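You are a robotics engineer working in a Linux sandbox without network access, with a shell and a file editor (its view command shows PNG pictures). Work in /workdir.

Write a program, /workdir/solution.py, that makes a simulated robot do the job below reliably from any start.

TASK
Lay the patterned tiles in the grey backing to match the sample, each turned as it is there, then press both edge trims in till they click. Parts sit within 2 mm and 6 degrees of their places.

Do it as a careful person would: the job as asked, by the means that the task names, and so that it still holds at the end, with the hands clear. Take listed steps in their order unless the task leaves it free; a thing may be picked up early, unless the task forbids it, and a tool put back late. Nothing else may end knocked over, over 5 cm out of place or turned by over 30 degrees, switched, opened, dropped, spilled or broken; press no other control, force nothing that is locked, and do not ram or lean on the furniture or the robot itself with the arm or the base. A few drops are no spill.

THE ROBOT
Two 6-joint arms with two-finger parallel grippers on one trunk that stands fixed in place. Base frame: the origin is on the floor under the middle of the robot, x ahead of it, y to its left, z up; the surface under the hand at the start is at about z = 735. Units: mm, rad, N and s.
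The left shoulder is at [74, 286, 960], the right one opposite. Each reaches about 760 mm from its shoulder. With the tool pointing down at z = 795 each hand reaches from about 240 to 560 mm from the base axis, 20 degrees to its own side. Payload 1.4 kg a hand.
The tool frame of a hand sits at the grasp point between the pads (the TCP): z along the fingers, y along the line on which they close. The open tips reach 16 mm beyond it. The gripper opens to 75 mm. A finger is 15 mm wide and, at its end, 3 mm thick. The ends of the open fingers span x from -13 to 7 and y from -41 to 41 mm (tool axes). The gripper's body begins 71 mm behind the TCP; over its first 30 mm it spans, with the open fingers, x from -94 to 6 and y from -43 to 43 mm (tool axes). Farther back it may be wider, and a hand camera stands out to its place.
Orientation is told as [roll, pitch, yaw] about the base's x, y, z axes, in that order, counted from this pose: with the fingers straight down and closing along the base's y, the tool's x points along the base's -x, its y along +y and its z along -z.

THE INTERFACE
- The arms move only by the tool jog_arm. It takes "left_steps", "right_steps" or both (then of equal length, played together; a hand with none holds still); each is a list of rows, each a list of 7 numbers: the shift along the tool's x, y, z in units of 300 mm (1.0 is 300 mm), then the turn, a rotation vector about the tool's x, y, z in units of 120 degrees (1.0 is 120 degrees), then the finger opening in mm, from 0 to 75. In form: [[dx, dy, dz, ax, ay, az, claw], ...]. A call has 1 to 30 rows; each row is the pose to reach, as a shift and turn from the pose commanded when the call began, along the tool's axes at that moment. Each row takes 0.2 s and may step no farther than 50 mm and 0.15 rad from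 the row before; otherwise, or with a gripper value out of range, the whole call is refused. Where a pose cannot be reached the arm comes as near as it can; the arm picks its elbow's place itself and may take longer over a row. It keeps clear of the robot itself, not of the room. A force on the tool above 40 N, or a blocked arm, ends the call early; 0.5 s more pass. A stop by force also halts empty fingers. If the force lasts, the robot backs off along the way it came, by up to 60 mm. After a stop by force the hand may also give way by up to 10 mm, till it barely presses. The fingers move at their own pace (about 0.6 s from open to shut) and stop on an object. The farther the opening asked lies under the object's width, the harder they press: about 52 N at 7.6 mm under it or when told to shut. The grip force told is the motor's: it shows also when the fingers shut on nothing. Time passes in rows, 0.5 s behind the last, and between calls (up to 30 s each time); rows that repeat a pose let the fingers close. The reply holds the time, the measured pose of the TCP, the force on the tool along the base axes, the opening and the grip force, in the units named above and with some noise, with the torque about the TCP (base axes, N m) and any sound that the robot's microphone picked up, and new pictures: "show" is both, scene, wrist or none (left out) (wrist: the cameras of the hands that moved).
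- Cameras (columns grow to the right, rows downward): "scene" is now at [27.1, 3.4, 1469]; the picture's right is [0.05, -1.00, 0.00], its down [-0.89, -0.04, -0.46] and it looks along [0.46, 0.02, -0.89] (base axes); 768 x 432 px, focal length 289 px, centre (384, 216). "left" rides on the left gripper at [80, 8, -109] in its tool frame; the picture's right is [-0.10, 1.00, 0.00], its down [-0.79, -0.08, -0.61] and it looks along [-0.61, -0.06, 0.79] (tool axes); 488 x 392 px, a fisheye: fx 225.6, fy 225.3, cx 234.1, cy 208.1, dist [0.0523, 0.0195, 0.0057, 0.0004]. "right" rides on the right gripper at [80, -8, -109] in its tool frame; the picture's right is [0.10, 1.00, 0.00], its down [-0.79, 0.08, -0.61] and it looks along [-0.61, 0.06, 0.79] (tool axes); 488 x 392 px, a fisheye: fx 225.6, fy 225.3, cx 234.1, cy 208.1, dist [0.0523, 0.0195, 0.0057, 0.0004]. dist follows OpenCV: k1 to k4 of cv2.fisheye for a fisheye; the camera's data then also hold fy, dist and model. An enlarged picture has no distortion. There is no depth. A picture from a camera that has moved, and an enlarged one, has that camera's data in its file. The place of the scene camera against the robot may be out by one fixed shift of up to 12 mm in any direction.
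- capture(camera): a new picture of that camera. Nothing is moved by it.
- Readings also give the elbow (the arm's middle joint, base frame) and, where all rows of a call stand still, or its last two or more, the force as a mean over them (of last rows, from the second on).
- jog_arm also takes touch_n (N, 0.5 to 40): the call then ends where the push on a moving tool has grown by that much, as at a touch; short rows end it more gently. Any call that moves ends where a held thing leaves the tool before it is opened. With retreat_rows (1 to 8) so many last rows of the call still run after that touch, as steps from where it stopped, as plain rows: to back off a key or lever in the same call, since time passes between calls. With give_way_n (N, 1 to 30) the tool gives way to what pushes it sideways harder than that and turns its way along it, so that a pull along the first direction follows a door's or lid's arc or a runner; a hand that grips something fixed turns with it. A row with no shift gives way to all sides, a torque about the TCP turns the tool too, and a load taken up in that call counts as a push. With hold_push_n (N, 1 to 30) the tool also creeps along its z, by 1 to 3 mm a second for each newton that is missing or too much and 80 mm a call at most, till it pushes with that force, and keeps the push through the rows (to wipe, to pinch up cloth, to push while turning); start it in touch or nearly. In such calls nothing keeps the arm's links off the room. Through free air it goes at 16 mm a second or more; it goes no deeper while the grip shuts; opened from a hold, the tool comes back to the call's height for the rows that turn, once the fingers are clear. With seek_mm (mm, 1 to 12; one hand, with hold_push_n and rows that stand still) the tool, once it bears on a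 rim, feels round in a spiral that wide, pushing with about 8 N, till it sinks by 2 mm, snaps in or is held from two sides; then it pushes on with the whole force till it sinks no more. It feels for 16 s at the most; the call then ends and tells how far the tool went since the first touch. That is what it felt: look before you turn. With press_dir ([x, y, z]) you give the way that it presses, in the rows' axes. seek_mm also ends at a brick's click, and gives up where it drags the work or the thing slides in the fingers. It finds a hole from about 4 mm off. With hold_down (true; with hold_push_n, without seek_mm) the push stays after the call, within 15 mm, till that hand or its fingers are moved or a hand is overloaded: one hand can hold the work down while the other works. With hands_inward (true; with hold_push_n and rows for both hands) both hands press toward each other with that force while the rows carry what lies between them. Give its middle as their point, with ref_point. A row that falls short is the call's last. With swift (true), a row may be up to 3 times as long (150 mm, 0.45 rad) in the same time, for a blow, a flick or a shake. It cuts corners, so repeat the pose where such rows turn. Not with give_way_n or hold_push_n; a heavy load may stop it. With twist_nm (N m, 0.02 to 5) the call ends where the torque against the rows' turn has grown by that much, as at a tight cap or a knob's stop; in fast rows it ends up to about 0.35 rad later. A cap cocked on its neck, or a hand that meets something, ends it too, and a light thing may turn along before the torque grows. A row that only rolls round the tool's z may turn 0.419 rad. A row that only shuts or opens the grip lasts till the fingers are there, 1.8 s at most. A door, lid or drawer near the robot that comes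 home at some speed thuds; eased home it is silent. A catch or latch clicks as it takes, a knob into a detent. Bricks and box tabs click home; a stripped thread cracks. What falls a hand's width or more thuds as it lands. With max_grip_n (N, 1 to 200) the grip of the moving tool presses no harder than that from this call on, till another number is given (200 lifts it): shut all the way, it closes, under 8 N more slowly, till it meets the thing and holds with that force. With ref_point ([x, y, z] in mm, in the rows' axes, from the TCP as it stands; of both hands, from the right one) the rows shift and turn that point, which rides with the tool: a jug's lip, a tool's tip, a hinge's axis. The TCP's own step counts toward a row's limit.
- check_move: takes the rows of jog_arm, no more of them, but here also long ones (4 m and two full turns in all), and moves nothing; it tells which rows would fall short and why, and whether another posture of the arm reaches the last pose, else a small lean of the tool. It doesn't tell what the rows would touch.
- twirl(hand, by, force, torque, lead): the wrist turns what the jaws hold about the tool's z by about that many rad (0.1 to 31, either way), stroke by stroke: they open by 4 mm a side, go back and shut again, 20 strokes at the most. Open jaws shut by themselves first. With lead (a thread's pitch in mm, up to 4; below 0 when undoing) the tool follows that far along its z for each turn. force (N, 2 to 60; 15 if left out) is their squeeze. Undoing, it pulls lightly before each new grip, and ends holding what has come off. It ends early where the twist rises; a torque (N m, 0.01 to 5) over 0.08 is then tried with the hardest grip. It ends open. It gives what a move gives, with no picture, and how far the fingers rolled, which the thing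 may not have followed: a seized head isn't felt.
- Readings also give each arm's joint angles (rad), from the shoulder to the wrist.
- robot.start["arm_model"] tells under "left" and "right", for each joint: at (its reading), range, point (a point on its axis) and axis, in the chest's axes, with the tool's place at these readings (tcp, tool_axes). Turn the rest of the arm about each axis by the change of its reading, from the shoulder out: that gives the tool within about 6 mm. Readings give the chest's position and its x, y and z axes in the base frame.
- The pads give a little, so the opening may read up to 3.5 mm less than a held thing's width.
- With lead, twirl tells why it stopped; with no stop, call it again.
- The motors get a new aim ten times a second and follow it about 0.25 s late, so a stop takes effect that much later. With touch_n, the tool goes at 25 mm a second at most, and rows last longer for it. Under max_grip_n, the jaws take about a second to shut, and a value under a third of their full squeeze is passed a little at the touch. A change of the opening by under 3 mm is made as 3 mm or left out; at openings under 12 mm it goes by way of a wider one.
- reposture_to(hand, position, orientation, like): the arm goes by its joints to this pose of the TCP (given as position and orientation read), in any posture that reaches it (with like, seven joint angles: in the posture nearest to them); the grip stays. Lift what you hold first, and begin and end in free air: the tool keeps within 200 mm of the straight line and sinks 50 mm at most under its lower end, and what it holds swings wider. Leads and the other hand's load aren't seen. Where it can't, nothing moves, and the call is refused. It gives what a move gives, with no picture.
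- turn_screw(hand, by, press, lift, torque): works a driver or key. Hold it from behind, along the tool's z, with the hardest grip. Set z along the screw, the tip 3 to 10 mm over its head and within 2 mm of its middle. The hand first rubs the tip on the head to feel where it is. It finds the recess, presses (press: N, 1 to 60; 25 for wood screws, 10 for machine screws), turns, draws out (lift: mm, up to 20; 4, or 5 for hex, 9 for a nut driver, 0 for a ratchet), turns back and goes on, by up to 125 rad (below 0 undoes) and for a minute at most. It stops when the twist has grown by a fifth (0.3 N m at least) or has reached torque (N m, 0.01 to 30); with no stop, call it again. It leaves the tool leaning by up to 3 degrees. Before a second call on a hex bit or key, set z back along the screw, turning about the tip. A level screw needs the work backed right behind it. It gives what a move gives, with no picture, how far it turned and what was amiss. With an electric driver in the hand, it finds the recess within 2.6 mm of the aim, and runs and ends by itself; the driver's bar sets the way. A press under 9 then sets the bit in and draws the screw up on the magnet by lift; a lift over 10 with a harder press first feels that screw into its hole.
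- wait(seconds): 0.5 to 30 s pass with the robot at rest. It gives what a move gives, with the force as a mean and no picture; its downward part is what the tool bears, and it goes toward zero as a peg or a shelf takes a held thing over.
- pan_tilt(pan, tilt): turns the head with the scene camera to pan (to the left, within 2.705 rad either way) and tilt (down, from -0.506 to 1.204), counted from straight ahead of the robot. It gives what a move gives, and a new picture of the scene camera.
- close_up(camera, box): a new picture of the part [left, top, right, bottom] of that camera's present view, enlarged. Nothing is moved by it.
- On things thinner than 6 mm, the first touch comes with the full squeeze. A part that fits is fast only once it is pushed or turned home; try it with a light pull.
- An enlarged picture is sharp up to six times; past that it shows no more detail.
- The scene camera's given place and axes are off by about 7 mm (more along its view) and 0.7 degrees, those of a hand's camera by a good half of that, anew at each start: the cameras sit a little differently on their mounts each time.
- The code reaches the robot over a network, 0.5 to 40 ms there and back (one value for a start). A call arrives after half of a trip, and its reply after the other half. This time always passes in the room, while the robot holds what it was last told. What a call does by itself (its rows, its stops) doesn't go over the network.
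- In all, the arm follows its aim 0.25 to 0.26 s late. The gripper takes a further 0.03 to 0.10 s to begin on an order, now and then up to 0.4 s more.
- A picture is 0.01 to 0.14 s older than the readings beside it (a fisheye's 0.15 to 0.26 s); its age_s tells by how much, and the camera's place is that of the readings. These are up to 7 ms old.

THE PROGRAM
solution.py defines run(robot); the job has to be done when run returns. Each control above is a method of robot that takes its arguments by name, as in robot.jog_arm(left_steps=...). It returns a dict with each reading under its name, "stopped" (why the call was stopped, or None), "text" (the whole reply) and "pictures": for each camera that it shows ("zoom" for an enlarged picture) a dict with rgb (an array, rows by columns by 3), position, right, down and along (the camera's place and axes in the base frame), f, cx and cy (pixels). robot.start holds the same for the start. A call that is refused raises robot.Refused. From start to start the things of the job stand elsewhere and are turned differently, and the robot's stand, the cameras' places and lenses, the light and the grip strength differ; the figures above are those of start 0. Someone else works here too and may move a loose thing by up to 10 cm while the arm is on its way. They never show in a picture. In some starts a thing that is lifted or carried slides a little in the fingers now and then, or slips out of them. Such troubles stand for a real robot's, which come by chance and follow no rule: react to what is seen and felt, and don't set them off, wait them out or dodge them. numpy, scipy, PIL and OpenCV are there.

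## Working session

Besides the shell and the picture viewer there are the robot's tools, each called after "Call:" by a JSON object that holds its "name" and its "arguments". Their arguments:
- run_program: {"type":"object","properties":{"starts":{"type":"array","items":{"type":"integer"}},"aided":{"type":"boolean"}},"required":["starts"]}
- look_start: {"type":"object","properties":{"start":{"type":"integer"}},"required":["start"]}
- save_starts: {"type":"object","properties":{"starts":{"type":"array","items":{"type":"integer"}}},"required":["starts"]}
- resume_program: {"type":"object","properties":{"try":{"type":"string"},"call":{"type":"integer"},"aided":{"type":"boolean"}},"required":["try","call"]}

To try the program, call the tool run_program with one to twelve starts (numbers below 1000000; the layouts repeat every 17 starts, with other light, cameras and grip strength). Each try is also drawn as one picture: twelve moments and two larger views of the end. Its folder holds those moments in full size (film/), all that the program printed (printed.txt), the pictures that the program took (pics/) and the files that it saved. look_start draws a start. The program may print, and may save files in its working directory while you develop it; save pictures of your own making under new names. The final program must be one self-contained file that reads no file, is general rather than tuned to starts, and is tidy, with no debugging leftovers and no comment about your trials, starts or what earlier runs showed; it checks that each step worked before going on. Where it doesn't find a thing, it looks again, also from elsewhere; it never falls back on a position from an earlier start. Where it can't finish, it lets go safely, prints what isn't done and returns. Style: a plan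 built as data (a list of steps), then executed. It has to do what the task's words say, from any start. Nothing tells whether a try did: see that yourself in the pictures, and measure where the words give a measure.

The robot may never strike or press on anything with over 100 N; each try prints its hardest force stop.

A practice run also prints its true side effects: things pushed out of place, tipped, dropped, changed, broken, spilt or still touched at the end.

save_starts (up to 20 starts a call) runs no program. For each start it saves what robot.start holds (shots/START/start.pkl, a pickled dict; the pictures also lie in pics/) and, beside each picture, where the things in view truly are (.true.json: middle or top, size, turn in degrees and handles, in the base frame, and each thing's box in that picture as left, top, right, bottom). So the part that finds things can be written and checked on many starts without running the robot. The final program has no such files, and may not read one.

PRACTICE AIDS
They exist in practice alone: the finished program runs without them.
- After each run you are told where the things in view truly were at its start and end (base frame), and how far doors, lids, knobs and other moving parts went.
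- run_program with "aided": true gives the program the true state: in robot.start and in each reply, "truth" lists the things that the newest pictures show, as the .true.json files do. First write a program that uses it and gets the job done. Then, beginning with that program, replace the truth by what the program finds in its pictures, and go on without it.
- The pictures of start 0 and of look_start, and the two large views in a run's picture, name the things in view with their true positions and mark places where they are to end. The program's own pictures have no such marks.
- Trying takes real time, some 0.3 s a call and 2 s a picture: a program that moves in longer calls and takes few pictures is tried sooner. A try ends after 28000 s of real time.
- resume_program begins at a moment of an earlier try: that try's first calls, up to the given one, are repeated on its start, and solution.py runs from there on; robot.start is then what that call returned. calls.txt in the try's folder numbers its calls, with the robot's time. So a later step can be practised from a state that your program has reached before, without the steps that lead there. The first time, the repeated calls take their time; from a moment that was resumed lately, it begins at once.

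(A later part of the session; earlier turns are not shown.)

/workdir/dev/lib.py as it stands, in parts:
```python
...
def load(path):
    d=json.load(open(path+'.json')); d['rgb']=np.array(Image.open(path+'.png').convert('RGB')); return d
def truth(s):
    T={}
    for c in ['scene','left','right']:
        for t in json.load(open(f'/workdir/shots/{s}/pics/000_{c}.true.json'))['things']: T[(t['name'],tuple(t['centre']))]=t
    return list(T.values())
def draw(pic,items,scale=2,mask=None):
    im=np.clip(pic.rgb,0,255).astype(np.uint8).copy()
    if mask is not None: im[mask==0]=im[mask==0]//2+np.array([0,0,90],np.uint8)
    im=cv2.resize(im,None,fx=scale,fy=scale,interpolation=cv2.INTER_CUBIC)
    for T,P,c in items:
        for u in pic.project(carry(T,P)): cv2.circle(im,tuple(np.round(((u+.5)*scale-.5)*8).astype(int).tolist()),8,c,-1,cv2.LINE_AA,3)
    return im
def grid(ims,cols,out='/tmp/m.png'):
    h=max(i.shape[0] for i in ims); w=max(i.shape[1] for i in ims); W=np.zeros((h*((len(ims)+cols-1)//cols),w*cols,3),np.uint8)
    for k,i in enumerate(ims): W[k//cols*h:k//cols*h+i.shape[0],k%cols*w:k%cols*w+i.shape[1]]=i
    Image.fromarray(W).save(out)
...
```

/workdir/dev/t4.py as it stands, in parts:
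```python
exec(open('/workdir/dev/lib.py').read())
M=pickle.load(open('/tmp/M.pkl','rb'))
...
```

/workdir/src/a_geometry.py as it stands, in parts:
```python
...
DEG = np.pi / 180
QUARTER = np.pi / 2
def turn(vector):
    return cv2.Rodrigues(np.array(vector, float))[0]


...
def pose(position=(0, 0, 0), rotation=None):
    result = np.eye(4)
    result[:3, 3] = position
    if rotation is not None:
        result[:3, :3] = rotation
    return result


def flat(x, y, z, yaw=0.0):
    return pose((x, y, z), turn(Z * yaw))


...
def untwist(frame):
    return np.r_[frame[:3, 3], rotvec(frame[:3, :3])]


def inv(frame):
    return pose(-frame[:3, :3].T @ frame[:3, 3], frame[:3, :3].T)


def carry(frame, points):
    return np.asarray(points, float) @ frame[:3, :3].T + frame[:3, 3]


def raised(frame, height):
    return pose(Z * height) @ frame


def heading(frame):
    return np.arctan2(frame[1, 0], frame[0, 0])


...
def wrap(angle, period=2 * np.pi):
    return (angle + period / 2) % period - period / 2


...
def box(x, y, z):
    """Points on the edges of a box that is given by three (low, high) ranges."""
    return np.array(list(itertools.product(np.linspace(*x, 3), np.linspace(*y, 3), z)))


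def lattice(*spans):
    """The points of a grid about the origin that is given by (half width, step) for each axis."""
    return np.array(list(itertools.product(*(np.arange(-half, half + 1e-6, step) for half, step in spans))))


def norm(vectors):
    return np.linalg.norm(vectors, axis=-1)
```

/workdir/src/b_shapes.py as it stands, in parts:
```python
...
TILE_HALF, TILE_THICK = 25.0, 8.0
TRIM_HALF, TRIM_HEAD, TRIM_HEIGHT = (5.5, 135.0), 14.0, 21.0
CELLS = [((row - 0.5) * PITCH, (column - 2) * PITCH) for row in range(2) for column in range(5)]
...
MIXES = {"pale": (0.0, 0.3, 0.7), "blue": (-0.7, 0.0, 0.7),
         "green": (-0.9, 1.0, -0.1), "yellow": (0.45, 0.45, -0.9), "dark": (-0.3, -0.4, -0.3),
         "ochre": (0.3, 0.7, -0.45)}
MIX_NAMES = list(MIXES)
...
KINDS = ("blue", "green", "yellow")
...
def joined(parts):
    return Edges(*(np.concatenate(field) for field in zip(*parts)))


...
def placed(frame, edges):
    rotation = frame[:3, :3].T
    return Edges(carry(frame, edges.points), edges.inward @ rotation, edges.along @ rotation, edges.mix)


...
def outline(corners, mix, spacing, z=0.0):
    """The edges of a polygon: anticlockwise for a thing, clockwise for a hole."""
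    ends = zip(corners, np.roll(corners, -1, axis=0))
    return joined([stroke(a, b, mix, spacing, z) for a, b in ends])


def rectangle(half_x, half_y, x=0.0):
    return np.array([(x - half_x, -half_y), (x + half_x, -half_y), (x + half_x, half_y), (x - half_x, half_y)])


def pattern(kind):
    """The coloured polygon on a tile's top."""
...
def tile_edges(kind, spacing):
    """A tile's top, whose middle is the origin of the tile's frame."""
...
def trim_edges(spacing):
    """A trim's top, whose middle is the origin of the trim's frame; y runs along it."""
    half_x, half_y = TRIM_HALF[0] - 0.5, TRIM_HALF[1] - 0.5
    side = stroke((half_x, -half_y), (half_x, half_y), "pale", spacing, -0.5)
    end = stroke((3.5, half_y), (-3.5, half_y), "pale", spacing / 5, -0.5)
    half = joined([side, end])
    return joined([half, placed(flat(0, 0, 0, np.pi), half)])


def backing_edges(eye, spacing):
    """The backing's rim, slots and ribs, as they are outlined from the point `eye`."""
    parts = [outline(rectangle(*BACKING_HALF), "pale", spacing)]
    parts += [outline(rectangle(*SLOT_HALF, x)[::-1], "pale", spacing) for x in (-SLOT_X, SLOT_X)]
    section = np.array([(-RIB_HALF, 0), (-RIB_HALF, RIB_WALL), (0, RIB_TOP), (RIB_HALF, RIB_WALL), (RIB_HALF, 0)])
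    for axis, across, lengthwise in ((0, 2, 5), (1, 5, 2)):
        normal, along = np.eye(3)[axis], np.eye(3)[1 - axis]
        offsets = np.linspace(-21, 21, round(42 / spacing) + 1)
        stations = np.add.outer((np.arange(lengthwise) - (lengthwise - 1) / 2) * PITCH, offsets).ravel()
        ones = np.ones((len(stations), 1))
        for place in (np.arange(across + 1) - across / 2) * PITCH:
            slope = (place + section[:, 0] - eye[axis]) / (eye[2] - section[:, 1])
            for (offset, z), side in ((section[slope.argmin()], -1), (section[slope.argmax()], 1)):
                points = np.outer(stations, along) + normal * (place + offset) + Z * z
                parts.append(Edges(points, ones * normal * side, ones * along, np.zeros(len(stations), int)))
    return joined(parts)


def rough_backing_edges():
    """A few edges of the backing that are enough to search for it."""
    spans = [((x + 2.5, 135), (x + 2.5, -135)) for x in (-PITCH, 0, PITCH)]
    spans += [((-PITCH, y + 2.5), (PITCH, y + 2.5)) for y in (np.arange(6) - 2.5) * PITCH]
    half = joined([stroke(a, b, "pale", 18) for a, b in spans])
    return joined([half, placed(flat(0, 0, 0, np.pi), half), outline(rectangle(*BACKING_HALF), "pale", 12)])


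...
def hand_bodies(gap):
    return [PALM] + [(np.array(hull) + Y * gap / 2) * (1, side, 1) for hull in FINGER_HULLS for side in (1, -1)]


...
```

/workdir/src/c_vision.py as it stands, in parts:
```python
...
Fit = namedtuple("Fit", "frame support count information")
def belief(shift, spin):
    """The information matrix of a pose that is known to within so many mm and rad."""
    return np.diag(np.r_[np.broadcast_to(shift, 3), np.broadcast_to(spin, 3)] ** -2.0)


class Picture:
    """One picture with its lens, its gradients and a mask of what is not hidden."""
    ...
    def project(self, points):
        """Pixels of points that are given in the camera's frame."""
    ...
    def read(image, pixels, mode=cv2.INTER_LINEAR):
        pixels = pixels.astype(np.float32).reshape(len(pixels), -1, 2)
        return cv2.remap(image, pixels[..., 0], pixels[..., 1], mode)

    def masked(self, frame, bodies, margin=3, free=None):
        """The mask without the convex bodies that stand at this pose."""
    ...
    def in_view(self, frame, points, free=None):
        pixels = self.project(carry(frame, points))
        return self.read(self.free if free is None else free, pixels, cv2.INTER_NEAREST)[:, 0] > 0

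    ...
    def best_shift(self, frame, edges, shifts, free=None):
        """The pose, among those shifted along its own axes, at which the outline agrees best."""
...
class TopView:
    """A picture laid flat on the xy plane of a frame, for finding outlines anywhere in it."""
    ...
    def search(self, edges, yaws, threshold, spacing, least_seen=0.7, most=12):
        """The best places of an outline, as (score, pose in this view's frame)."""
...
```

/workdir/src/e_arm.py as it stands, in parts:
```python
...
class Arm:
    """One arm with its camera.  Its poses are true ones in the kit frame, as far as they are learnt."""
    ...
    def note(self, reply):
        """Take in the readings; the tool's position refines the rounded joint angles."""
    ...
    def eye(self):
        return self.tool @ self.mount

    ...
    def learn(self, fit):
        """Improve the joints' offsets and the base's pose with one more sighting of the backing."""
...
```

View /tmp/m.png

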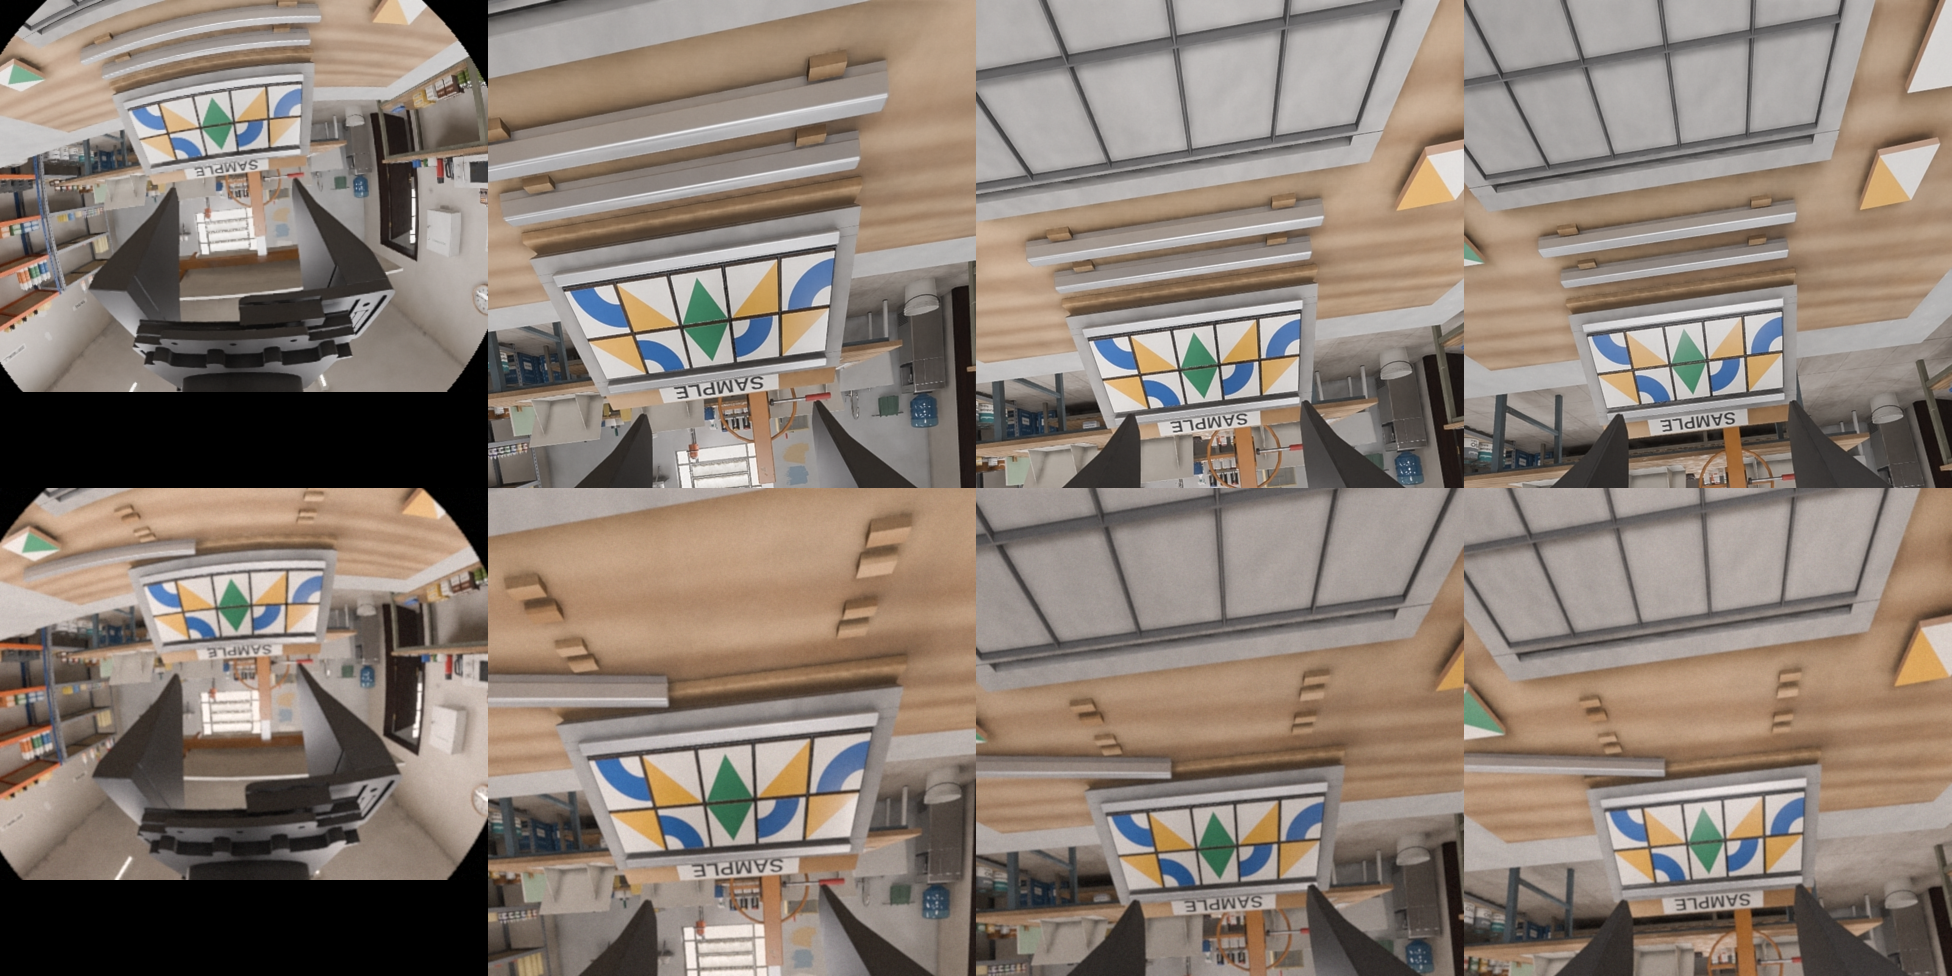

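```bash
cd /workdir; python3 - <<'E'
s=open('src/b_shapes.py').read()
s=s.replace('''"ochre": (0.3, 0.7, -0.45)}''','''"ochre": (0.3, 0.7, -0.45), "bright": (0.3, 0.4, 0.3), "metal": (-0.5, 0.2, 0.7)}''')
s=s.replace('''(half_x, half_y), "pale", spacing, -0.5)''','''(half_x, half_y), "metal", spacing, -0.5)''').replace('''half_y), "pale", spacing / 5''','''half_y), "metal", spacing / 5''')
s=s.replace('''def backing_edges(''','''def sample_edges(spacing):
    """The tops of the sample's ten tiles, set off by the dark joints."""
    rim = outline(rectangle(TILE_HALF, TILE_HALF), "bright", spacing)
    return joined([placed(flat(x, y, 0), rim) for x, y in CELLS])


def backing_edges(''')
open('src/b_shapes.py','w').write(s)
E
cat > src/f_find.py <<'E'


# ---------------------------------------------------------------- finding things

TILE_ROUGH = {kind: tile_edges(kind, 7) for kind in KINDS}
TILE_FINE = {kind: tile_edges(kind, 2.5) for kind in KINDS}
TRIM_ROUGH, TRIM_FINE = trim_edges(10), trim_edges(3)
FACE = lattice((21, 3), (21, 3), (0, 1))
TINTS = np.array([MIXES[kind] for kind in KINDS])


def coloured(kind, quarter):
    """Which points of a tile's face are coloured (1), white (-1) or on the border (0)."""
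    patch = (pattern(kind) @ turn(Z * quarter * QUARTER)[:2, :2].T).astype(np.float32)
    depth = np.array([cv2.pointPolygonTest(patch, tuple(point[:2]), True) for point in FACE])
    return np.sign(depth) * (np.abs(depth) > 2)


FACES = {(kind, quarter): coloured(kind, quarter) for kind in KINDS for quarter in range(4)}


def read_face(picture, frame, free=None):
    """The kind and the quarter turn of the pattern at this pose, and how well they fit, from 0 to 1."""
    seen = picture.in_view(frame, FACE, free)
    rgb = picture.read(picture.rgb, picture.project(carry(frame, FACE)))[:, 0]
    tint = rgb / (rgb.mean(axis=1, keepdims=True) + 1)
    best = (None, 0, 0.0)
    for (kind, quarter), face in FACES.items():
        colour, white = tint[seen & (face > 0)], tint[seen & (face < 0)]
        if min(len(colour), len(white)) > 12:
            contrast = colour.mean(axis=0) - white.mean(axis=0)
            score = contrast @ contrast / (contrast @ contrast + 2 * (colour.var(axis=0) + white.var(axis=0)).sum() + 1e-3)
            if KINDS[np.argmax(TINTS @ contrast)] == kind and score > best[2]:
                best = (kind, quarter, score)
    return best


def fit_backing(picture, frame, free=None, prior=belief(20, 0.07), stages=((9, 6, 4), (3, 2, 1.2))):
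    fit = Fit(frame, 0.0, 0, None)
    for reaches in stages:
        edges = backing_edges(inv(fit.frame)[:3, 3], 4)
        fit = picture.fit(frame, edges, reaches, prior, free, start=fit.frame)
    return fit


def search_backing(picture, eye, x_range, y_range, yaws, free=None):
    """The backing in the camera's frame, wherever it lies near the xy plane of the frame that `eye` is in."""
    best, edges = None, rough_backing_edges()
    for lean in ((0, 0, 0), (4, 0, 0), (-4, 0, 0), (0, 4, 0), (0, -4, 0)):
        plane = inv(pose(eye[:3, 3], turn(np.array(lean) * DEG) @ eye[:3, :3]))
        view = TopView(picture, plane, x_range, y_range, 2.5, free)
        for _, place in view.search(edges, yaws, 0.05, 30, least_seen=0.5, most=3):
            fit = fit_backing(picture, plane @ place, free)
            if best is None or fit.count * fit.support > best.count * best.support:
                best = fit
        if best and best.support > 0.85:
            break
    return best if best and best.support > 0.7 and best.count > 300 else None


def search_sample(picture, easel):
    """The top of the sample's tiles in the camera's frame, wherever it is near the xy plane of `easel`."""
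    rough, fine = sample_edges(12), sample_edges(5)
    for depth in (0, -20, 20, -40, 40, -65, 65, -90, 90):
        plane = easel @ pose(Z * depth)
        view = TopView(picture, plane, (-170, 170), (-280, 280), 2.0)
        for _, place in view.search(rough, np.arange(-12, 13, 3) * DEG, 0.05, 30, least_seen=0.9, most=3):
            fit = picture.fit(plane @ place, fine, (6, 4, 3, 3, 2, 2), belief(30, 0.2))
            if fit.count > 0.9 * len(fine.mix):
                return fit.frame
    return None


def fit_tile(picture, kind, frame, prior, reaches=(3, 2, 1, 0.7), free=None):
    """A tile's fit, which has no support unless the face shows that pattern."""
    fit = picture.fit(frame, TILE_FINE[kind], reaches, prior, free)
    seen_kind, quarter, score = read_face(picture, fit.frame, free)
    return fit if (seen_kind, quarter) == (kind, 0) and score > 0.7 else fit._replace(support=0.0)


def search_tiles(picture, plane, x_range, y_range, free=None):
    """Fits of the tiles that lie near the xy plane of `plane`, the best first, as (kind, fit)."""
    view, found = TopView(picture, plane, x_range, y_range, 2.0, free), []
    for kind in KINDS:
        for _, place in view.search(TILE_ROUGH[kind], np.arange(0, 360, 6) * DEG, 0.25, 20, least_seen=0.6, most=20):
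            fit = fit_tile(picture, kind, plane @ place, belief(12, 0.1), (5, 3, 2, 1), free)
            if fit.support > 0.6 and fit.count > 0.45 * len(TILE_FINE[kind].mix):
                found.append((kind, fit))
    kept = []
    for kind, fit in sorted(found, key=lambda item: -item[1].support):
        if all(norm(np.cross(fit.frame[:3, 3], other.frame[:3, 3])) > 25 * norm(fit.frame[:3, 3]) for _, other in kept):
            kept.append((kind, fit))
    return kept
E
cat > dev/t5.py <<'E'
exec(open('/workdir/dev/lib.py').read())
ims=[]
for s in(11,1):
  L=pickle.load(open(f'runs/007_start{s}/log.pkl','rb'))
  for tag,side,tool,mount,gap,d in L:
    if not tag.startswith('sample'): continue
    p=Picture(d); p.free=p.masked(inv(mount),hand_bodies(gap)); eye=tool@mount; t=time.time()
    for off in((0,0,0),(50,-60,0)):
      F=search_sample(p,inv(eye)@pose(np.add((290,0,70),off),turn(-Y*50*DEG)))
      if F is None: print(tag,None); continue
      R=[read_face(p,F@flat(x,y,0)) for x,y in CELLS]
      print(tag,'%.1fs'%(time.time()-t),untwist(eye@F)/np.repeat([1,DEG],3),' '.join('%s%d:%.2f'%(k[0],q,sc) for k,q,sc in R))
E
python3 dev/t5.py; cat dev/t4.py
```

```text
sample 0.1s [275.13  -8.3   73.17  -1.7  -51.81   0.4 ] b3:0.97 y1:0.96 g1:0.96 y2:0.96 b2:0.97 y3:0.94 b1:0.97 g3:0.96 b0:0.97 y0:0.94
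sample 0.4s [275.18  -8.3   73.15  -1.7  -51.83   0.4 ] b3:0.97 y1:0.96 g1:0.96 y2:0.96 b2:0.97 y3:0.94 b1:0.97 g3:0.96 b0:0.97 y0:0.94
samplez 0.1s [274.75  -7.58  73.92  -1.58 -50.63   0.41] b3:0.99 y1:0.98 g1:0.99 y2:0.98 b2:0.99 y3:0.98 b1:0.99 g3:0.99 b0:0.99 y0:0.97
samplez 0.4s [274.76  -7.58  73.92  -1.59 -50.63   0.41] b3:0.99 y1:0.98 g1:0.99 y2:0.98 b2:0.99 y3:0.98 b1:0.99 g3:0.99 b0:0.99 y0:0.97
sample 0.1s [274.88  -6.16  73.18  -1.71 -51.09   0.62] b3:0.98 y1:0.96 g1:0.98 y2:0.96 b2:0.97 y3:0.95 b1:0.98 g3:0.98 b0:0.98 y0:0.89
sample 0.7s [274.88  -6.16  73.18  -1.71 -51.09   0.62] b3:0.98 y1:0.96 g1:0.98 y2:0.96 b2:0.97 y3:0.95 b1:0.98 g3:0.98 b0:0.98 y0:0.89
samplez 0.1s [275.04  -5.64  73.65  -1.65 -50.67   0.66] b3:1.00 y1:0.99 g1:0.99 y2:0.98 b2:0.98 y3:0.98 b1:1.00 g3:0.99 b0:0.99 y0:0.93
samplez 0.6s [275.04  -5.64  73.65  -1.65 -50.67   0.66] b3:1.00 y1:0.99 g1:0.99 y2:0.98 b2:0.98 y3:0.98 b1:1.00 g3:0.99 b0:0.99 y0:0.93
sample 0.1s [275.7   -8.64  72.39  -1.45 -53.56   0.32] b3:0.96 y1:0.92 g1:0.88 y2:0.89 b2:0.95 y3:0.94 b1:0.97 g3:0.95 b0:0.97 y0:0.95
sample 0.2s [275.79  -8.64  72.33  -1.46 -53.58   0.32] b3:0.96 y1:0.91 g1:0.88 y2:0.89 b2:0.95 y3:0.94 b1:0.97 g3:0.95 b0:0.97 y0:0.95
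samplez 0.1s [276.14  -7.91  73.14  -1.27 -50.55   0.41] b3:0.99 y1:0.96 g1:0.91 y2:0.93 b2:0.98 y3:0.98 b1:0.99 g3:0.98 b0:0.99 y0:0.99
samplez 0.2s [276.15  -7.91  73.13  -1.27 -50.56   0.41] b3:0.99 y1:0.96 g1:0.91 y2:0.93 b2:0.98 y3:0.98 b1:0.99 g3:0.98 b0:0.99 y0:0.99
sample 0.1s [278.58   8.71  73.3    1.71 -51.77   0.78] b3:0.96 y1:0.96 g1:0.95 y2:0.95 b2:0.96 y3:0.93 b1:0.95 g3:0.93 b0:0.95 y0:0.93
sample 0.4s [278.65   8.71  73.28   1.71 -51.8    0.78] b3:0.96 y1:0.95 g1:0.95 y2:0.95 b2:0.96 y3:0.93 b1:0.95 g3:0.93 b0:0.95 y0:0.94
samplez 0.1s [277.7    9.51  74.07   1.73 -51.32   0.8 ] b3:0.99 y1:0.97 g1:0.98 y2:0.98 b2:0.99 y3:0.97 b1:0.98 g3:0.97 b0:0.98 y0:0.96
samplez 0.4s [277.71   9.51  74.06   1.73 -51.33   0.8 ] b3:0.99 y1:0.97 g1:0.98 y2:0.98 b2:0.99 y3:0.97 b1:0.98 g3:0.97 b0:0.98 y0:0.96
sample 0.1s [278.2   15.59  73.13   2.27 -51.42   1.56] b3:0.98 y1:0.97 g1:0.97 y2:0.97 b2:0.94 y3:0.93 b1:0.97 g3:0.96 b0:0.96 y0:0.85
sample 0.4s [278.21  15.59  73.13   2.27 -51.43   1.55] b3:0.98 y1:0.97 g1:0.97 y2:0.97 b2:0.94 y3:0.93 b1:0.97 g3:0.96 b0:0.96 y0:0.85
samplez 0.1s [278.31  16.18  73.55   2.28 -50.99   1.56] b3:0.99 y1:0.98 g1:0.99 y2:0.98 b2:0.96 y3:0.97 b1:0.99 g3:0.99 b0:0.98 y0:0.88
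samplez 0.6s [278.31  16.18  73.55   2.27 -50.99   1.56] b3:0.99 y1:0.98 g1:0.99 y2:0.98 b2:0.96 y3:0.97 b1:0.99 g3:0.99 b0:0.98 y0:0.88
sample 0.1s [279.25   9.05  73.01   1.44 -53.05   0.52] b3:0.96 y1:0.93 g1:0.88 y2:0.89 b2:0.95 y3:0.94 b1:0.95 g3:0.93 b0:0.95 y0:0.95
sample 0.4s [279.31   9.06  72.97   1.43 -53.11   0.51] b3:0.96 y1:0.93 g1:0.88 y2:0.89 b2:0.95 y3:0.94 b1:0.95 g3:0.93 b0:0.95 y0:0.95
samplez 0.1s [278.93   9.85  73.78   1.57 -51.36   0.6 ] b3:0.98 y1:0.96 g1:0.91 y2:0.93 b2:0.98 y3:0.98 b1:0.98 g3:0.97 b0:0.98 y0:0.98
samplez 0.4s [278.94   9.85  73.77   1.56 -51.36   0.6 ] b3:0.98 y1:0.96 g1:0.91 y2:0.93 b2:0.98 y3:0.98 b1:0.98 g3:0.97 b0:0.98 y0:0.98
exec(open('/workdir/dev/lib.py').read())
M=pickle.load(open('/tmp/M.pkl','rb'))
class R: pass
ims=[]
for s in(1,8,11):
    st,out=pickle.load(open(f'runs/005_start{s}/out.pkl','rb')); r=R(); r.start=st
    TT=truth(s); b=np.array([t for t in TT if 'backing' in t['name']][0]['centre'])*[1,1,0]+[0,0,765]
    for n in('left','right'):
        a=Arm(r,n); a.mount=M[s,n]
        seq=[(st,st['pictures'][n])]+[(rep,d) for tag,m,cmd,rep,d in out if m==n and tag=='cal']
        for i,(rep,d) in enumerate(seq):
            a.note(rep); p=Picture(d); p.free=p.masked(inv(a.mount),hand_bodies(75)); t0=time.time()
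            if not a.sightings: f=search_backing(p,raised(a.eye,-765),(150,750),(-400,500),np.arange(-90,90,3)*DEG)
            else:
                f=fit_backing(p,inv(a.eye))
                if f.support<.8 or f.count<150: print('   search',f.support,f.count); f=search_backing(p,a.eye,(-110,110),(-180,180),np.arange(-8,9,2)*DEG)
            if f is None: print(s,n,i,'none'); continue
            e0=untwist(inv(a.tool)@inv(a.mount@f.frame)); a.learn(f); e1=untwist(inv(a.tool)@inv(a.mount@f.frame))
            print(s,n,i,'%.2f'%f.support,f.count,e0/np.repeat([1,DEG],3),e1/np.repeat([1,DEG],3),'%.1fs'%(time.time()-t0))
            if i==0 or a.tool[2,3]>140:
                t0=time.time(); L=search_tiles(p,f.frame@flat(0,0,-4),(-230,230),(-450,450)); o=[]
                for k,g in L:
                    W=inv(f.frame)@g.frame; tr=min([t for t in TT if 'patterned' in t['name']],key=lambda t:norm(np.array(t['centre'])-b-W[:3,3]))
                    o.append('%s%s %.2f %s %.0f'%(k[0],tr['name'][0],g.support,(W[:3,3]+b-tr['centre']-[0,0,4]).round().astype(int),wrap(heading(W)-tr['yaw']*DEG)/DEG))
                print('      ',len(L),'%.1fs'%(time.time()-t0),' | '.join(o))
                ims.append(draw(p,[(g.frame,TILE_ROUGH[k].points,(255,0,0)) for k,g in L],1))
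        print(s,n,'offsets',a.offsets/DEG,inv(a.base)[:3,3]-b)
grid(ims[:16],4)
```

```bash
cd /workdir; cat >> src/f_find.py <<'E'


def fit_trim(picture, frame, prior, reaches=(4, 3, 2, 1.2), free=None):
    return picture.fit(frame, TRIM_FINE, reaches, prior, free)


def trim_contrast(picture, frame, free=None):
    """The share of a trim's length in view at which it looks more like metal than what is beside it."""
    middle = lattice((0, 1), (130, 5), (0, 1))
    rows = [middle + offset for offset in ((0, 0, 0), (-22, 0, -TRIM_HEIGHT), (22, 0, -TRIM_HEIGHT))]
    shades = [picture.read(picture.rgb, picture.project(carry(frame, row)))[:, 0] for row in rows]
    own, *beside = [(shade @ MIXES["blue"]) / (shade.mean(axis=1) + 1) for shade in shades]
    seen = picture.in_view(frame, middle, free)
    return np.mean((own > np.maximum(*beside) + 0.05)[seen]) if seen.any() else 0.0


def search_trims(picture, plane, x_range, y_range, free=None):
    """Fits of the trims that stand with their tops near the xy plane of `plane`."""
    view, found = TopView(picture, plane, x_range, y_range, 2.0, free), []
    for _, place in view.search(TRIM_ROUGH, np.arange(0, 180, 1.5) * DEG, 0.3, 20, least_seen=0.6, most=16):
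        start = picture.best_shift(plane @ place, TRIM_FINE, lattice((2, 1), (24, 1.5), (0, 1)), free)
        fit = fit_trim(picture, start, belief((8, 8, 0.5), (0.002, 0.002, 0.05)), free=free)
        found.append((fit,trim_contrast(picture, fit.frame, free),_))
    return found
E
cat > dev/t6.py <<'E'
exec(open('/workdir/dev/lib.py').read())
M=pickle.load(open('/tmp/M.pkl','rb'))
class R: pass
ims=[]
for s in(1,8,11):
    st,out=pickle.load(open(f'runs/005_start{s}/out.pkl','rb')); r=R(); r.start=st
    TT=truth(s); b=np.array([t for t in TT if 'backing' in t['name']][0]['centre'])*[1,1,0]+[0,0,765]
    for n in('left','right'):
        a=Arm(r,n); a.mount=M[s,n]
        seq=[(st,st['pictures'][n])]+[(rep,d) for tag,m,cmd,rep,d in out if m==n and tag=='cal']
        for i,(rep,d) in enumerate(seq):
            a.note(rep); p=Picture(d); p.free=p.masked(inv(a.mount),hand_bodies(75)); t0=time.time()
            if not a.sightings: f=search_backing(p,raised(a.eye,-765),(150,750),(-400,500),np.arange(-90,90,3)*DEG)
            else:
                f=fit_backing(p,inv(a.eye))
                if f.support<.8 or f.count<150: f=search_backing(p,a.eye,(-110,110),(-180,180),np.arange(-8,9,2)*DEG)
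            if f is None: print(s,n,i,'none'); continue
            a.learn(f)
            if i==0 or a.tool[2,3]>140:
                t0=time.time(); L=search_tiles(p,f.frame@flat(0,0,-4),(-230,230),(-450,450)); o=[]
                for k,g in L:
                    W=inv(f.frame)@g.frame; tr=min([t for t in TT if 'patterned' in t['name']],key=lambda t:norm(np.array(t['centre'])-b-W[:3,3]))
                    e=(W[:3,3]+b-tr['centre']-[0,0,4]); ang=wrap(heading(W)-tr['yaw']*DEG)/DEG
                    o.append('%s%s %.2f %.0f %.0f'%(k[0],tr['name'][0],g.support,norm(e),ang))
                print(s,n,i,a.tool[:3,3].round(),len(L),'%.1fs'%(time.time()-t0),' | '.join(o)); t0=time.time()
                free=p.masked(f.frame,[box((-84,84),(-157,157),(-18,4))],0); F=search_trims(p,f.frame@flat(0,0,3),(-260,260),(-450,450),free); o=[]
                for g,c,sc in F:
                    W=inv(f.frame)@g.frame; tr=min([t for t in TT if 'trim' in t['name']],key=lambda t:norm(np.array(t['centre'])-b-W[:3,3]))
                    if c>.5 and g.support>.4: o.append('%.2f %.2f n%d c%.2f %s %.0f'%(sc,g.support,g.count,c,(W[:3,3]+b-tr['centre']-[0,0,11]).round().astype(int)[:2],wrap(heading(W)+QUARTER-tr['yaw']*DEG,np.pi)/DEG))
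                print('       trims %.1fs'%(time.time()-t0),' | '.join(o[:6]))
                ims.append(draw(p,[(g.frame,TILE_ROUGH[k].points,(255,0,0)) for k,g in L]+[(g.frame,TRIM_ROUGH.points,(0,0,255)) for g,c,_ in F if c>.7 and g.support>.6],1))
grid(ims[:16],4)
E
python3 dev/t6.py
```

```text
1 left 0 [-56.  59. 203.] 9 1.1s bb 1.00 3 89 | bb 1.00 1 90 | yy 1.00 5 0 | gg 0.98 7 0 | yy 0.95 8 3 | gg 0.92 5 1 | bb 0.87 4 89 | bb 0.86 4 90 | yy 0.82 2 -2
       trims 1.0s 0.93 0.70 n143 c1.00 [0 1] 0 | 0.79 0.67 n136 c1.00 [1 1] -0 | 0.77 0.67 n136 c1.00 [1 1] -0 | 0.74 0.50 n103 c0.96 [ 1 16] -0 | 0.71 0.70 n142 c0.94 [ -1 -18] 0 | 0.68 0.44 n90 c0.92 [ 2 36] -0
1 left 1 none
1 left 5 [-74. 212. 163.] 6 1.0s bb 1.00 0 90 | yy 1.00 6 0 | gg 0.95 3 -0 | bb 0.93 3 90 | gg 0.89 1 -1 | yy 0.86 4 -3
       trims 1.0s 0.60 0.47 n63 c0.69 [ 7 97] 0 | 0.59 1.00 n71 c1.00 [1 1] 0 | 0.57 0.55 n62 c0.76 [ 5 63] 0 | 0.56 0.42 n62 c0.62 [  9 116] 0 | 0.54 0.59 n63 c0.93 [ 5 56] 0 | 0.40 1.00 n71 c1.00 [1 1] 0
1 left 6 [ 56. 109. 163.] 3 1.0s yy 1.00 2 0 | yy 0.98 3 0 | bb 0.94 1 90
       trims 1.0s 
1 left 10 [-103.  112.  166.] 2 1.0s bb 1.00 4 90 | yy 1.00 2 0
       trims 0.9s 0.86 0.57 n62 c1.00 [1 0] -0 | 0.75 0.58 n63 c1.00 [1 0] -0 | 0.67 0.73 n80 c1.00 [1 0] 1 | 0.58 0.63 n64 c1.00 [  0 -12] 1 | 0.49 0.64 n56 c1.00 [ -1 -32] 1
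1 left 11 [ 87.  44. 162.] 2 1.0s yy 1.00 2 -0 | yy 1.00 6 -0
       trims 1.0s 
1 left 13 [-67. 177. 159.] 5 1.1s bb 1.00 1 90 | yy 1.00 1 0 | yy 1.00 1 1 | gg 0.98 2 -0 | bb 0.85 2 90
       trims 1.0s 
1 right 0 [ -18. -264.  202.] 8 1.1s bb 1.00 1 90 | bb 1.00 2 90 | bb 1.00 2 88 | yy 1.00 2 -1 | yy 1.00 4 1 | yy 0.99 6 -1 | yy 0.98 2 -0 | gg 0.94 1 -0
       trims 1.0s 0.95 0.78 n156 c0.85 [0 1] -0 | 0.84 0.82 n166 c0.85 [1 1] 0 | 0.81 0.59 n90 c0.73 [ -5 -72] -0 | 0.81 0.63 n112 c0.78 [ -2 -32] -0 | 0.79 0.59 n99 c0.76 [ -4 -52] -0 | 0.79 0.88 n177 c0.85 [1 1] -0
1 right 3 none
1 right 4 [  22. -190.  166.] 4 1.1s gg 0.99 1 -0 | bb 0.97 0 90 | yy 0.96 5 -0 | yy 0.87 0 -0
       trims 1.0s 0.45 0.53 n91 c0.98 [ 44 204] 11 | 0.45 0.51 n87 c0.79 [ 44 156] 11
1 right 8 [-86. -43. 159.] 3 1.1s bb 1.00 3 90 | gg 1.00 2 0 | yy 0.86 3 -0
       trims 1.0s 0.97 0.73 n127 c0.92 [0 0] -0 | 0.90 0.73 n127 c0.92 [0 0] -0 | 0.89 0.53 n82 c0.91 [ -1 -26] -0 | 0.86 0.48 n66 c0.92 [ -3 -52] -0 | 0.86 0.73 n127 c0.92 [0 0] -0 | 0.76 0.63 n125 c0.85 [ 2 30] 0
8 left 0 [-101.   55.  234.] 9 1.1s bb 1.00 1 90 | yy 1.00 3 -0 | gg 0.99 4 -0 | yy 0.99 1 1 | gg 0.99 1 1 | bb 0.98 4 89 | bb 0.98 0 90 | bb 0.98 1 90 | yy 0.98 2 0
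       trims 1.0s 
8 left 4 [-73. 213. 166.] 8 1.1s bb 1.00 0 90 | bb 1.00 2 90 | gg 1.00 1 -0 | yy 1.00 0 -0 | yy 1.00 1 -0 | yy 0.98 0 0 | gg 0.95 1 0 | yy 0.94 3 -3
       trims 1.0s 
8 left 5 [ 60.  99. 164.] 3 1.0s bb 1.00 1 90 | gg 1.00 1 -0 | yy 1.00 1 -0
       trims 1.0s 0.97 1.00 n134 c1.00 [0 0] 0 | 0.97 1.00 n183 c1.00 [0 0] 0 | 0.90 0.93 n159 c1.00 [  0 -18] 0 | 0.90 1.00 n183 c1.00 [0 0] 0 | 0.89 0.93 n142 c1.00 [  0 -45] 0 | 0.88 0.93 n129 c1.00 [  0 -66] 0
8 left 9 [-108.  111.  165.] 2 1.1s bb 1.00 2 90 | yy 1.00 0 -1
       trims 1.0s 
8 left 10 [ 86.  42. 164.] 3 1.0s yy 1.00 0 -0 | yy 1.00 2 -0 | gg 0.98 3 0
       trims 0.9s 0.96 1.00 n204 c1.00 [0 0] 0 | 0.78 1.00 n204 c1.00 [0 0] 0 | 0.76 1.00 n204 c1.00 [0 0] 0 | 0.72 0.84 n172 c0.94 [ 0 17] 0 | 0.70 0.85 n173 c0.94 [  0 -18] 0 | 0.64 0.76 n155 c0.85 [ 0 43] -0
8 left 12 [-62. 169. 164.] 5 1.0s bb 1.00 0 90 | bb 1.00 0 90 | gg 1.00 1 -0 | yy 1.00 1 -0 | yy 1.00 0 0
       trims 0.9s 0.96 1.00 n132 c1.00 [0 0] 0 | 0.96 1.00 n179 c1.00 [0 0] 0 | 0.89 0.93 n157 c1.00 [  0 -16] 0 | 0.87 0.95 n145 c1.00 [  0 -40] 0 | 0.85 1.00 n179 c1.00 [0 0] 0 | 0.85 1.00 n132 c1.00 [0 0] 0
8 right 0 [ -44. -254.  203.] 7 1.0s bb 1.00 2 90 | bb 1.00 1 90 | yy 1.00 4 0 | yy 1.00 3 0 | yy 0.98 3 -0 | gg 0.95 3 -0 | bb 0.86 5 89
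       trims 1.0s 
8 right 3 none
8 right 4 [  21. -192.  167.] 5 1.0s gg 0.99 1 -0 | yy 0.99 2 0 | yy 0.94 4 -1 | yy 0.91 1 -2 | yy 0.60 152 49
       trims 1.0s 
8 right 8 [ 109. -140.  162.] 6 1.0s bb 1.00 2 88 | yy 1.00 1 -0 | yy 0.95 3 0 | gg 0.93 6 -0 | gg 0.93 0 0 | bb 0.91 8 91
       trims 1.0s 0.96 0.98 n191 c1.00 [0 0] -0 | 0.95 0.94 n117 c1.00 [1 0] -1 | 0.80 0.98 n191 c1.00 [0 0] -0 | 0.76 0.93 n115 c1.00 [1 0] -1 | 0.76 0.98 n191 c1.00 [0 0] -0 | 0.75 0.92 n114 c1.00 [1 0] -0
8 right 10 [ -3.  61. 167.] 2 1.0s yy 1.00 3 -0 | yy 0.97 3 0
       trims 1.0s 0.94 0.83 n151 c1.00 [-1  0] 0 | 0.93 0.74 n109 c0.53 [-1  0] 0 | 0.78 0.73 n107 c0.79 [  0 -77] 0 | 0.76 0.83 n151 c1.00 [-1  0] 0 | 0.76 0.67 n123 c0.89 [ -1 -28] 0 | 0.74 0.81 n96 c0.80 [   0 -100] 0
11 left 0 [-93.  54. 201.] 9 1.0s bb 1.00 2 90 | bb 1.00 2 91 | gg 1.00 3 -0 | yy 0.99 4 -0 | gg 0.98 2 0 | bb 0.97 3 90 | bb 0.96 5 90 | yy 0.91 3 1 | yy 0.82 4 -2
       trims 1.0s 
11 left 4 [-73. 219. 161.] 7 1.0s bb 1.00 4 90 | gg 1.00 2 -0 | yy 1.00 2 0 | yy 1.00 3 1 | bb 0.98 0 90 | yy 0.96 3 -1 | gg 0.88 1 -0
       trims 1.0s 
11 left 5 [ 67. 101. 168.] 3 1.1s bb 1.00 0 90 | gg 1.00 2 0 | yy 1.00 2 0
       trims 1.0s 0.95 0.72 n133 c1.00 [0 0] -0 | 0.95 0.64 n81 c1.00 [0 0] -0 | 0.88 0.65 n115 c1.00 [  0 -12] -0 | 0.88 0.74 n119 c1.00 [  0 -37] 1 | 0.87 0.75 n106 c1.00 [  0 -62] 1 | 0.83 0.81 n102 c1.00 [0 0] 1
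11 left 9 [-108.  116.  161.] 3 1.1s bb 1.00 3 90 | gg 1.00 6 0 | yy 1.00 3 -0
       trims 0.9s 
11 left 10 [ 88.  45. 162.] 3 1.0s yy 1.00 2 -0 | bb 0.99 5 89 | yy 0.97 5 -0
       trims 1.0s 0.90 0.87 n177 c1.00 [-1  0] 0 | 0.73 0.87 n177 c1.00 [-1  0] 0 | 0.71 0.87 n177 c1.00 [-1  0] 0 | 0.69 0.65 n132 c0.94 [-1 17] 0 | 0.68 0.69 n141 c0.96 [ -1 -14] 0 | 0.62 0.56 n114 c0.87 [-1 36] -0
11 left 12 [-52. 171. 170.] 5 1.0s bb 1.00 4 90 | bb 1.00 1 90 | gg 1.00 2 -0 | yy 1.00 1 0 | yy 0.96 0 0
       trims 1.0s 0.95 0.93 n122 c1.00 [0 0] 1 | 0.94 0.91 n167 c1.00 [0 0] -0 | 0.88 0.91 n167 c1.00 [0 0] -0 | 0.87 0.89 n152 c1.00 [  0 -23] -0 | 0.85 0.91 n143 c1.00 [  0 -48] -0 | 0.83 0.93 n122 c1.00 [0 0] 1
11 right 0 [ -35. -243.  203.] 10 1.1s bb 1.00 1 90 | bb 1.00 1 90 | yy 1.00 1 -0 | bb 0.99 5 90 | yy 0.99 6 -2 | gg 0.98 6 -1 | bb 0.96 2 90 | yy 0.96 3 -1 | gg 0.93 1 -0 | yy 0.91 2 0
       trims 1.0s 0.85 1.00 n128 c0.90 [-1  0] 0 | 0.67 1.00 n128 c0.90 [-1  0] -0 | 0.64 0.79 n104 c0.69 [-1 39] 0 | 0.56 0.79 n104 c0.66 [-1 39] 0 | 0.56 1.00 n128 c0.90 [-1  0] 0 | 0.48 0.71 n91 c0.77 [  0 -27] 0
11 right 3 none
11 right 4 [  21. -196.  161.] 7 1.1s bb 1.00 0 90 | yy 0.99 6 -1 | gg 0.98 0 -0 | bb 0.97 4 88 | yy 0.96 0 -0 | yy 0.90 4 0 | yy 0.82 0 -0
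       trims 1.0s 
11 right 8 [ 109. -146.  161.] 7 1.1s bb 1.00 3 89 | gg 1.00 0 -0 | yy 1.00 1 -0 | yy 1.00 2 0 | yy 1.00 4 -0 | gg 0.99 8 0 | bb 0.99 2 89
       trims 1.0s 0.93 0.97 n139 c1.00 [1 0] -1 | 0.86 0.60 n66 c1.00 [0 0] -0 | 0.83 0.97 n139 c1.00 [1 0] -1 | 0.74 0.88 n113 c1.00 [ 1 24] -1 | 0.74 0.97 n139 c1.00 [1 0] -1 | 0.72 0.61 n66 c1.00 [0 0] -0
11 right 10 [ -4.  52. 166.] 2 1.1s yy 0.99 4 -0 | yy 0.87 4 0
       trims 1.0s 0.91 0.81 n138 c0.98 [-1  0] 0 | 0.71 0.81 n138 c0.98 [-1  0] 0 | 0.70 0.81 n138 c0.98 [-1  0] 0 | 0.68 0.64 n105 c0.81 [  0 -38] 0 | 0.67 0.67 n98 c0.77 [  0 -57] 0 | 0.66 0.64 n110 c0.91 [ -1 -18] 0
```

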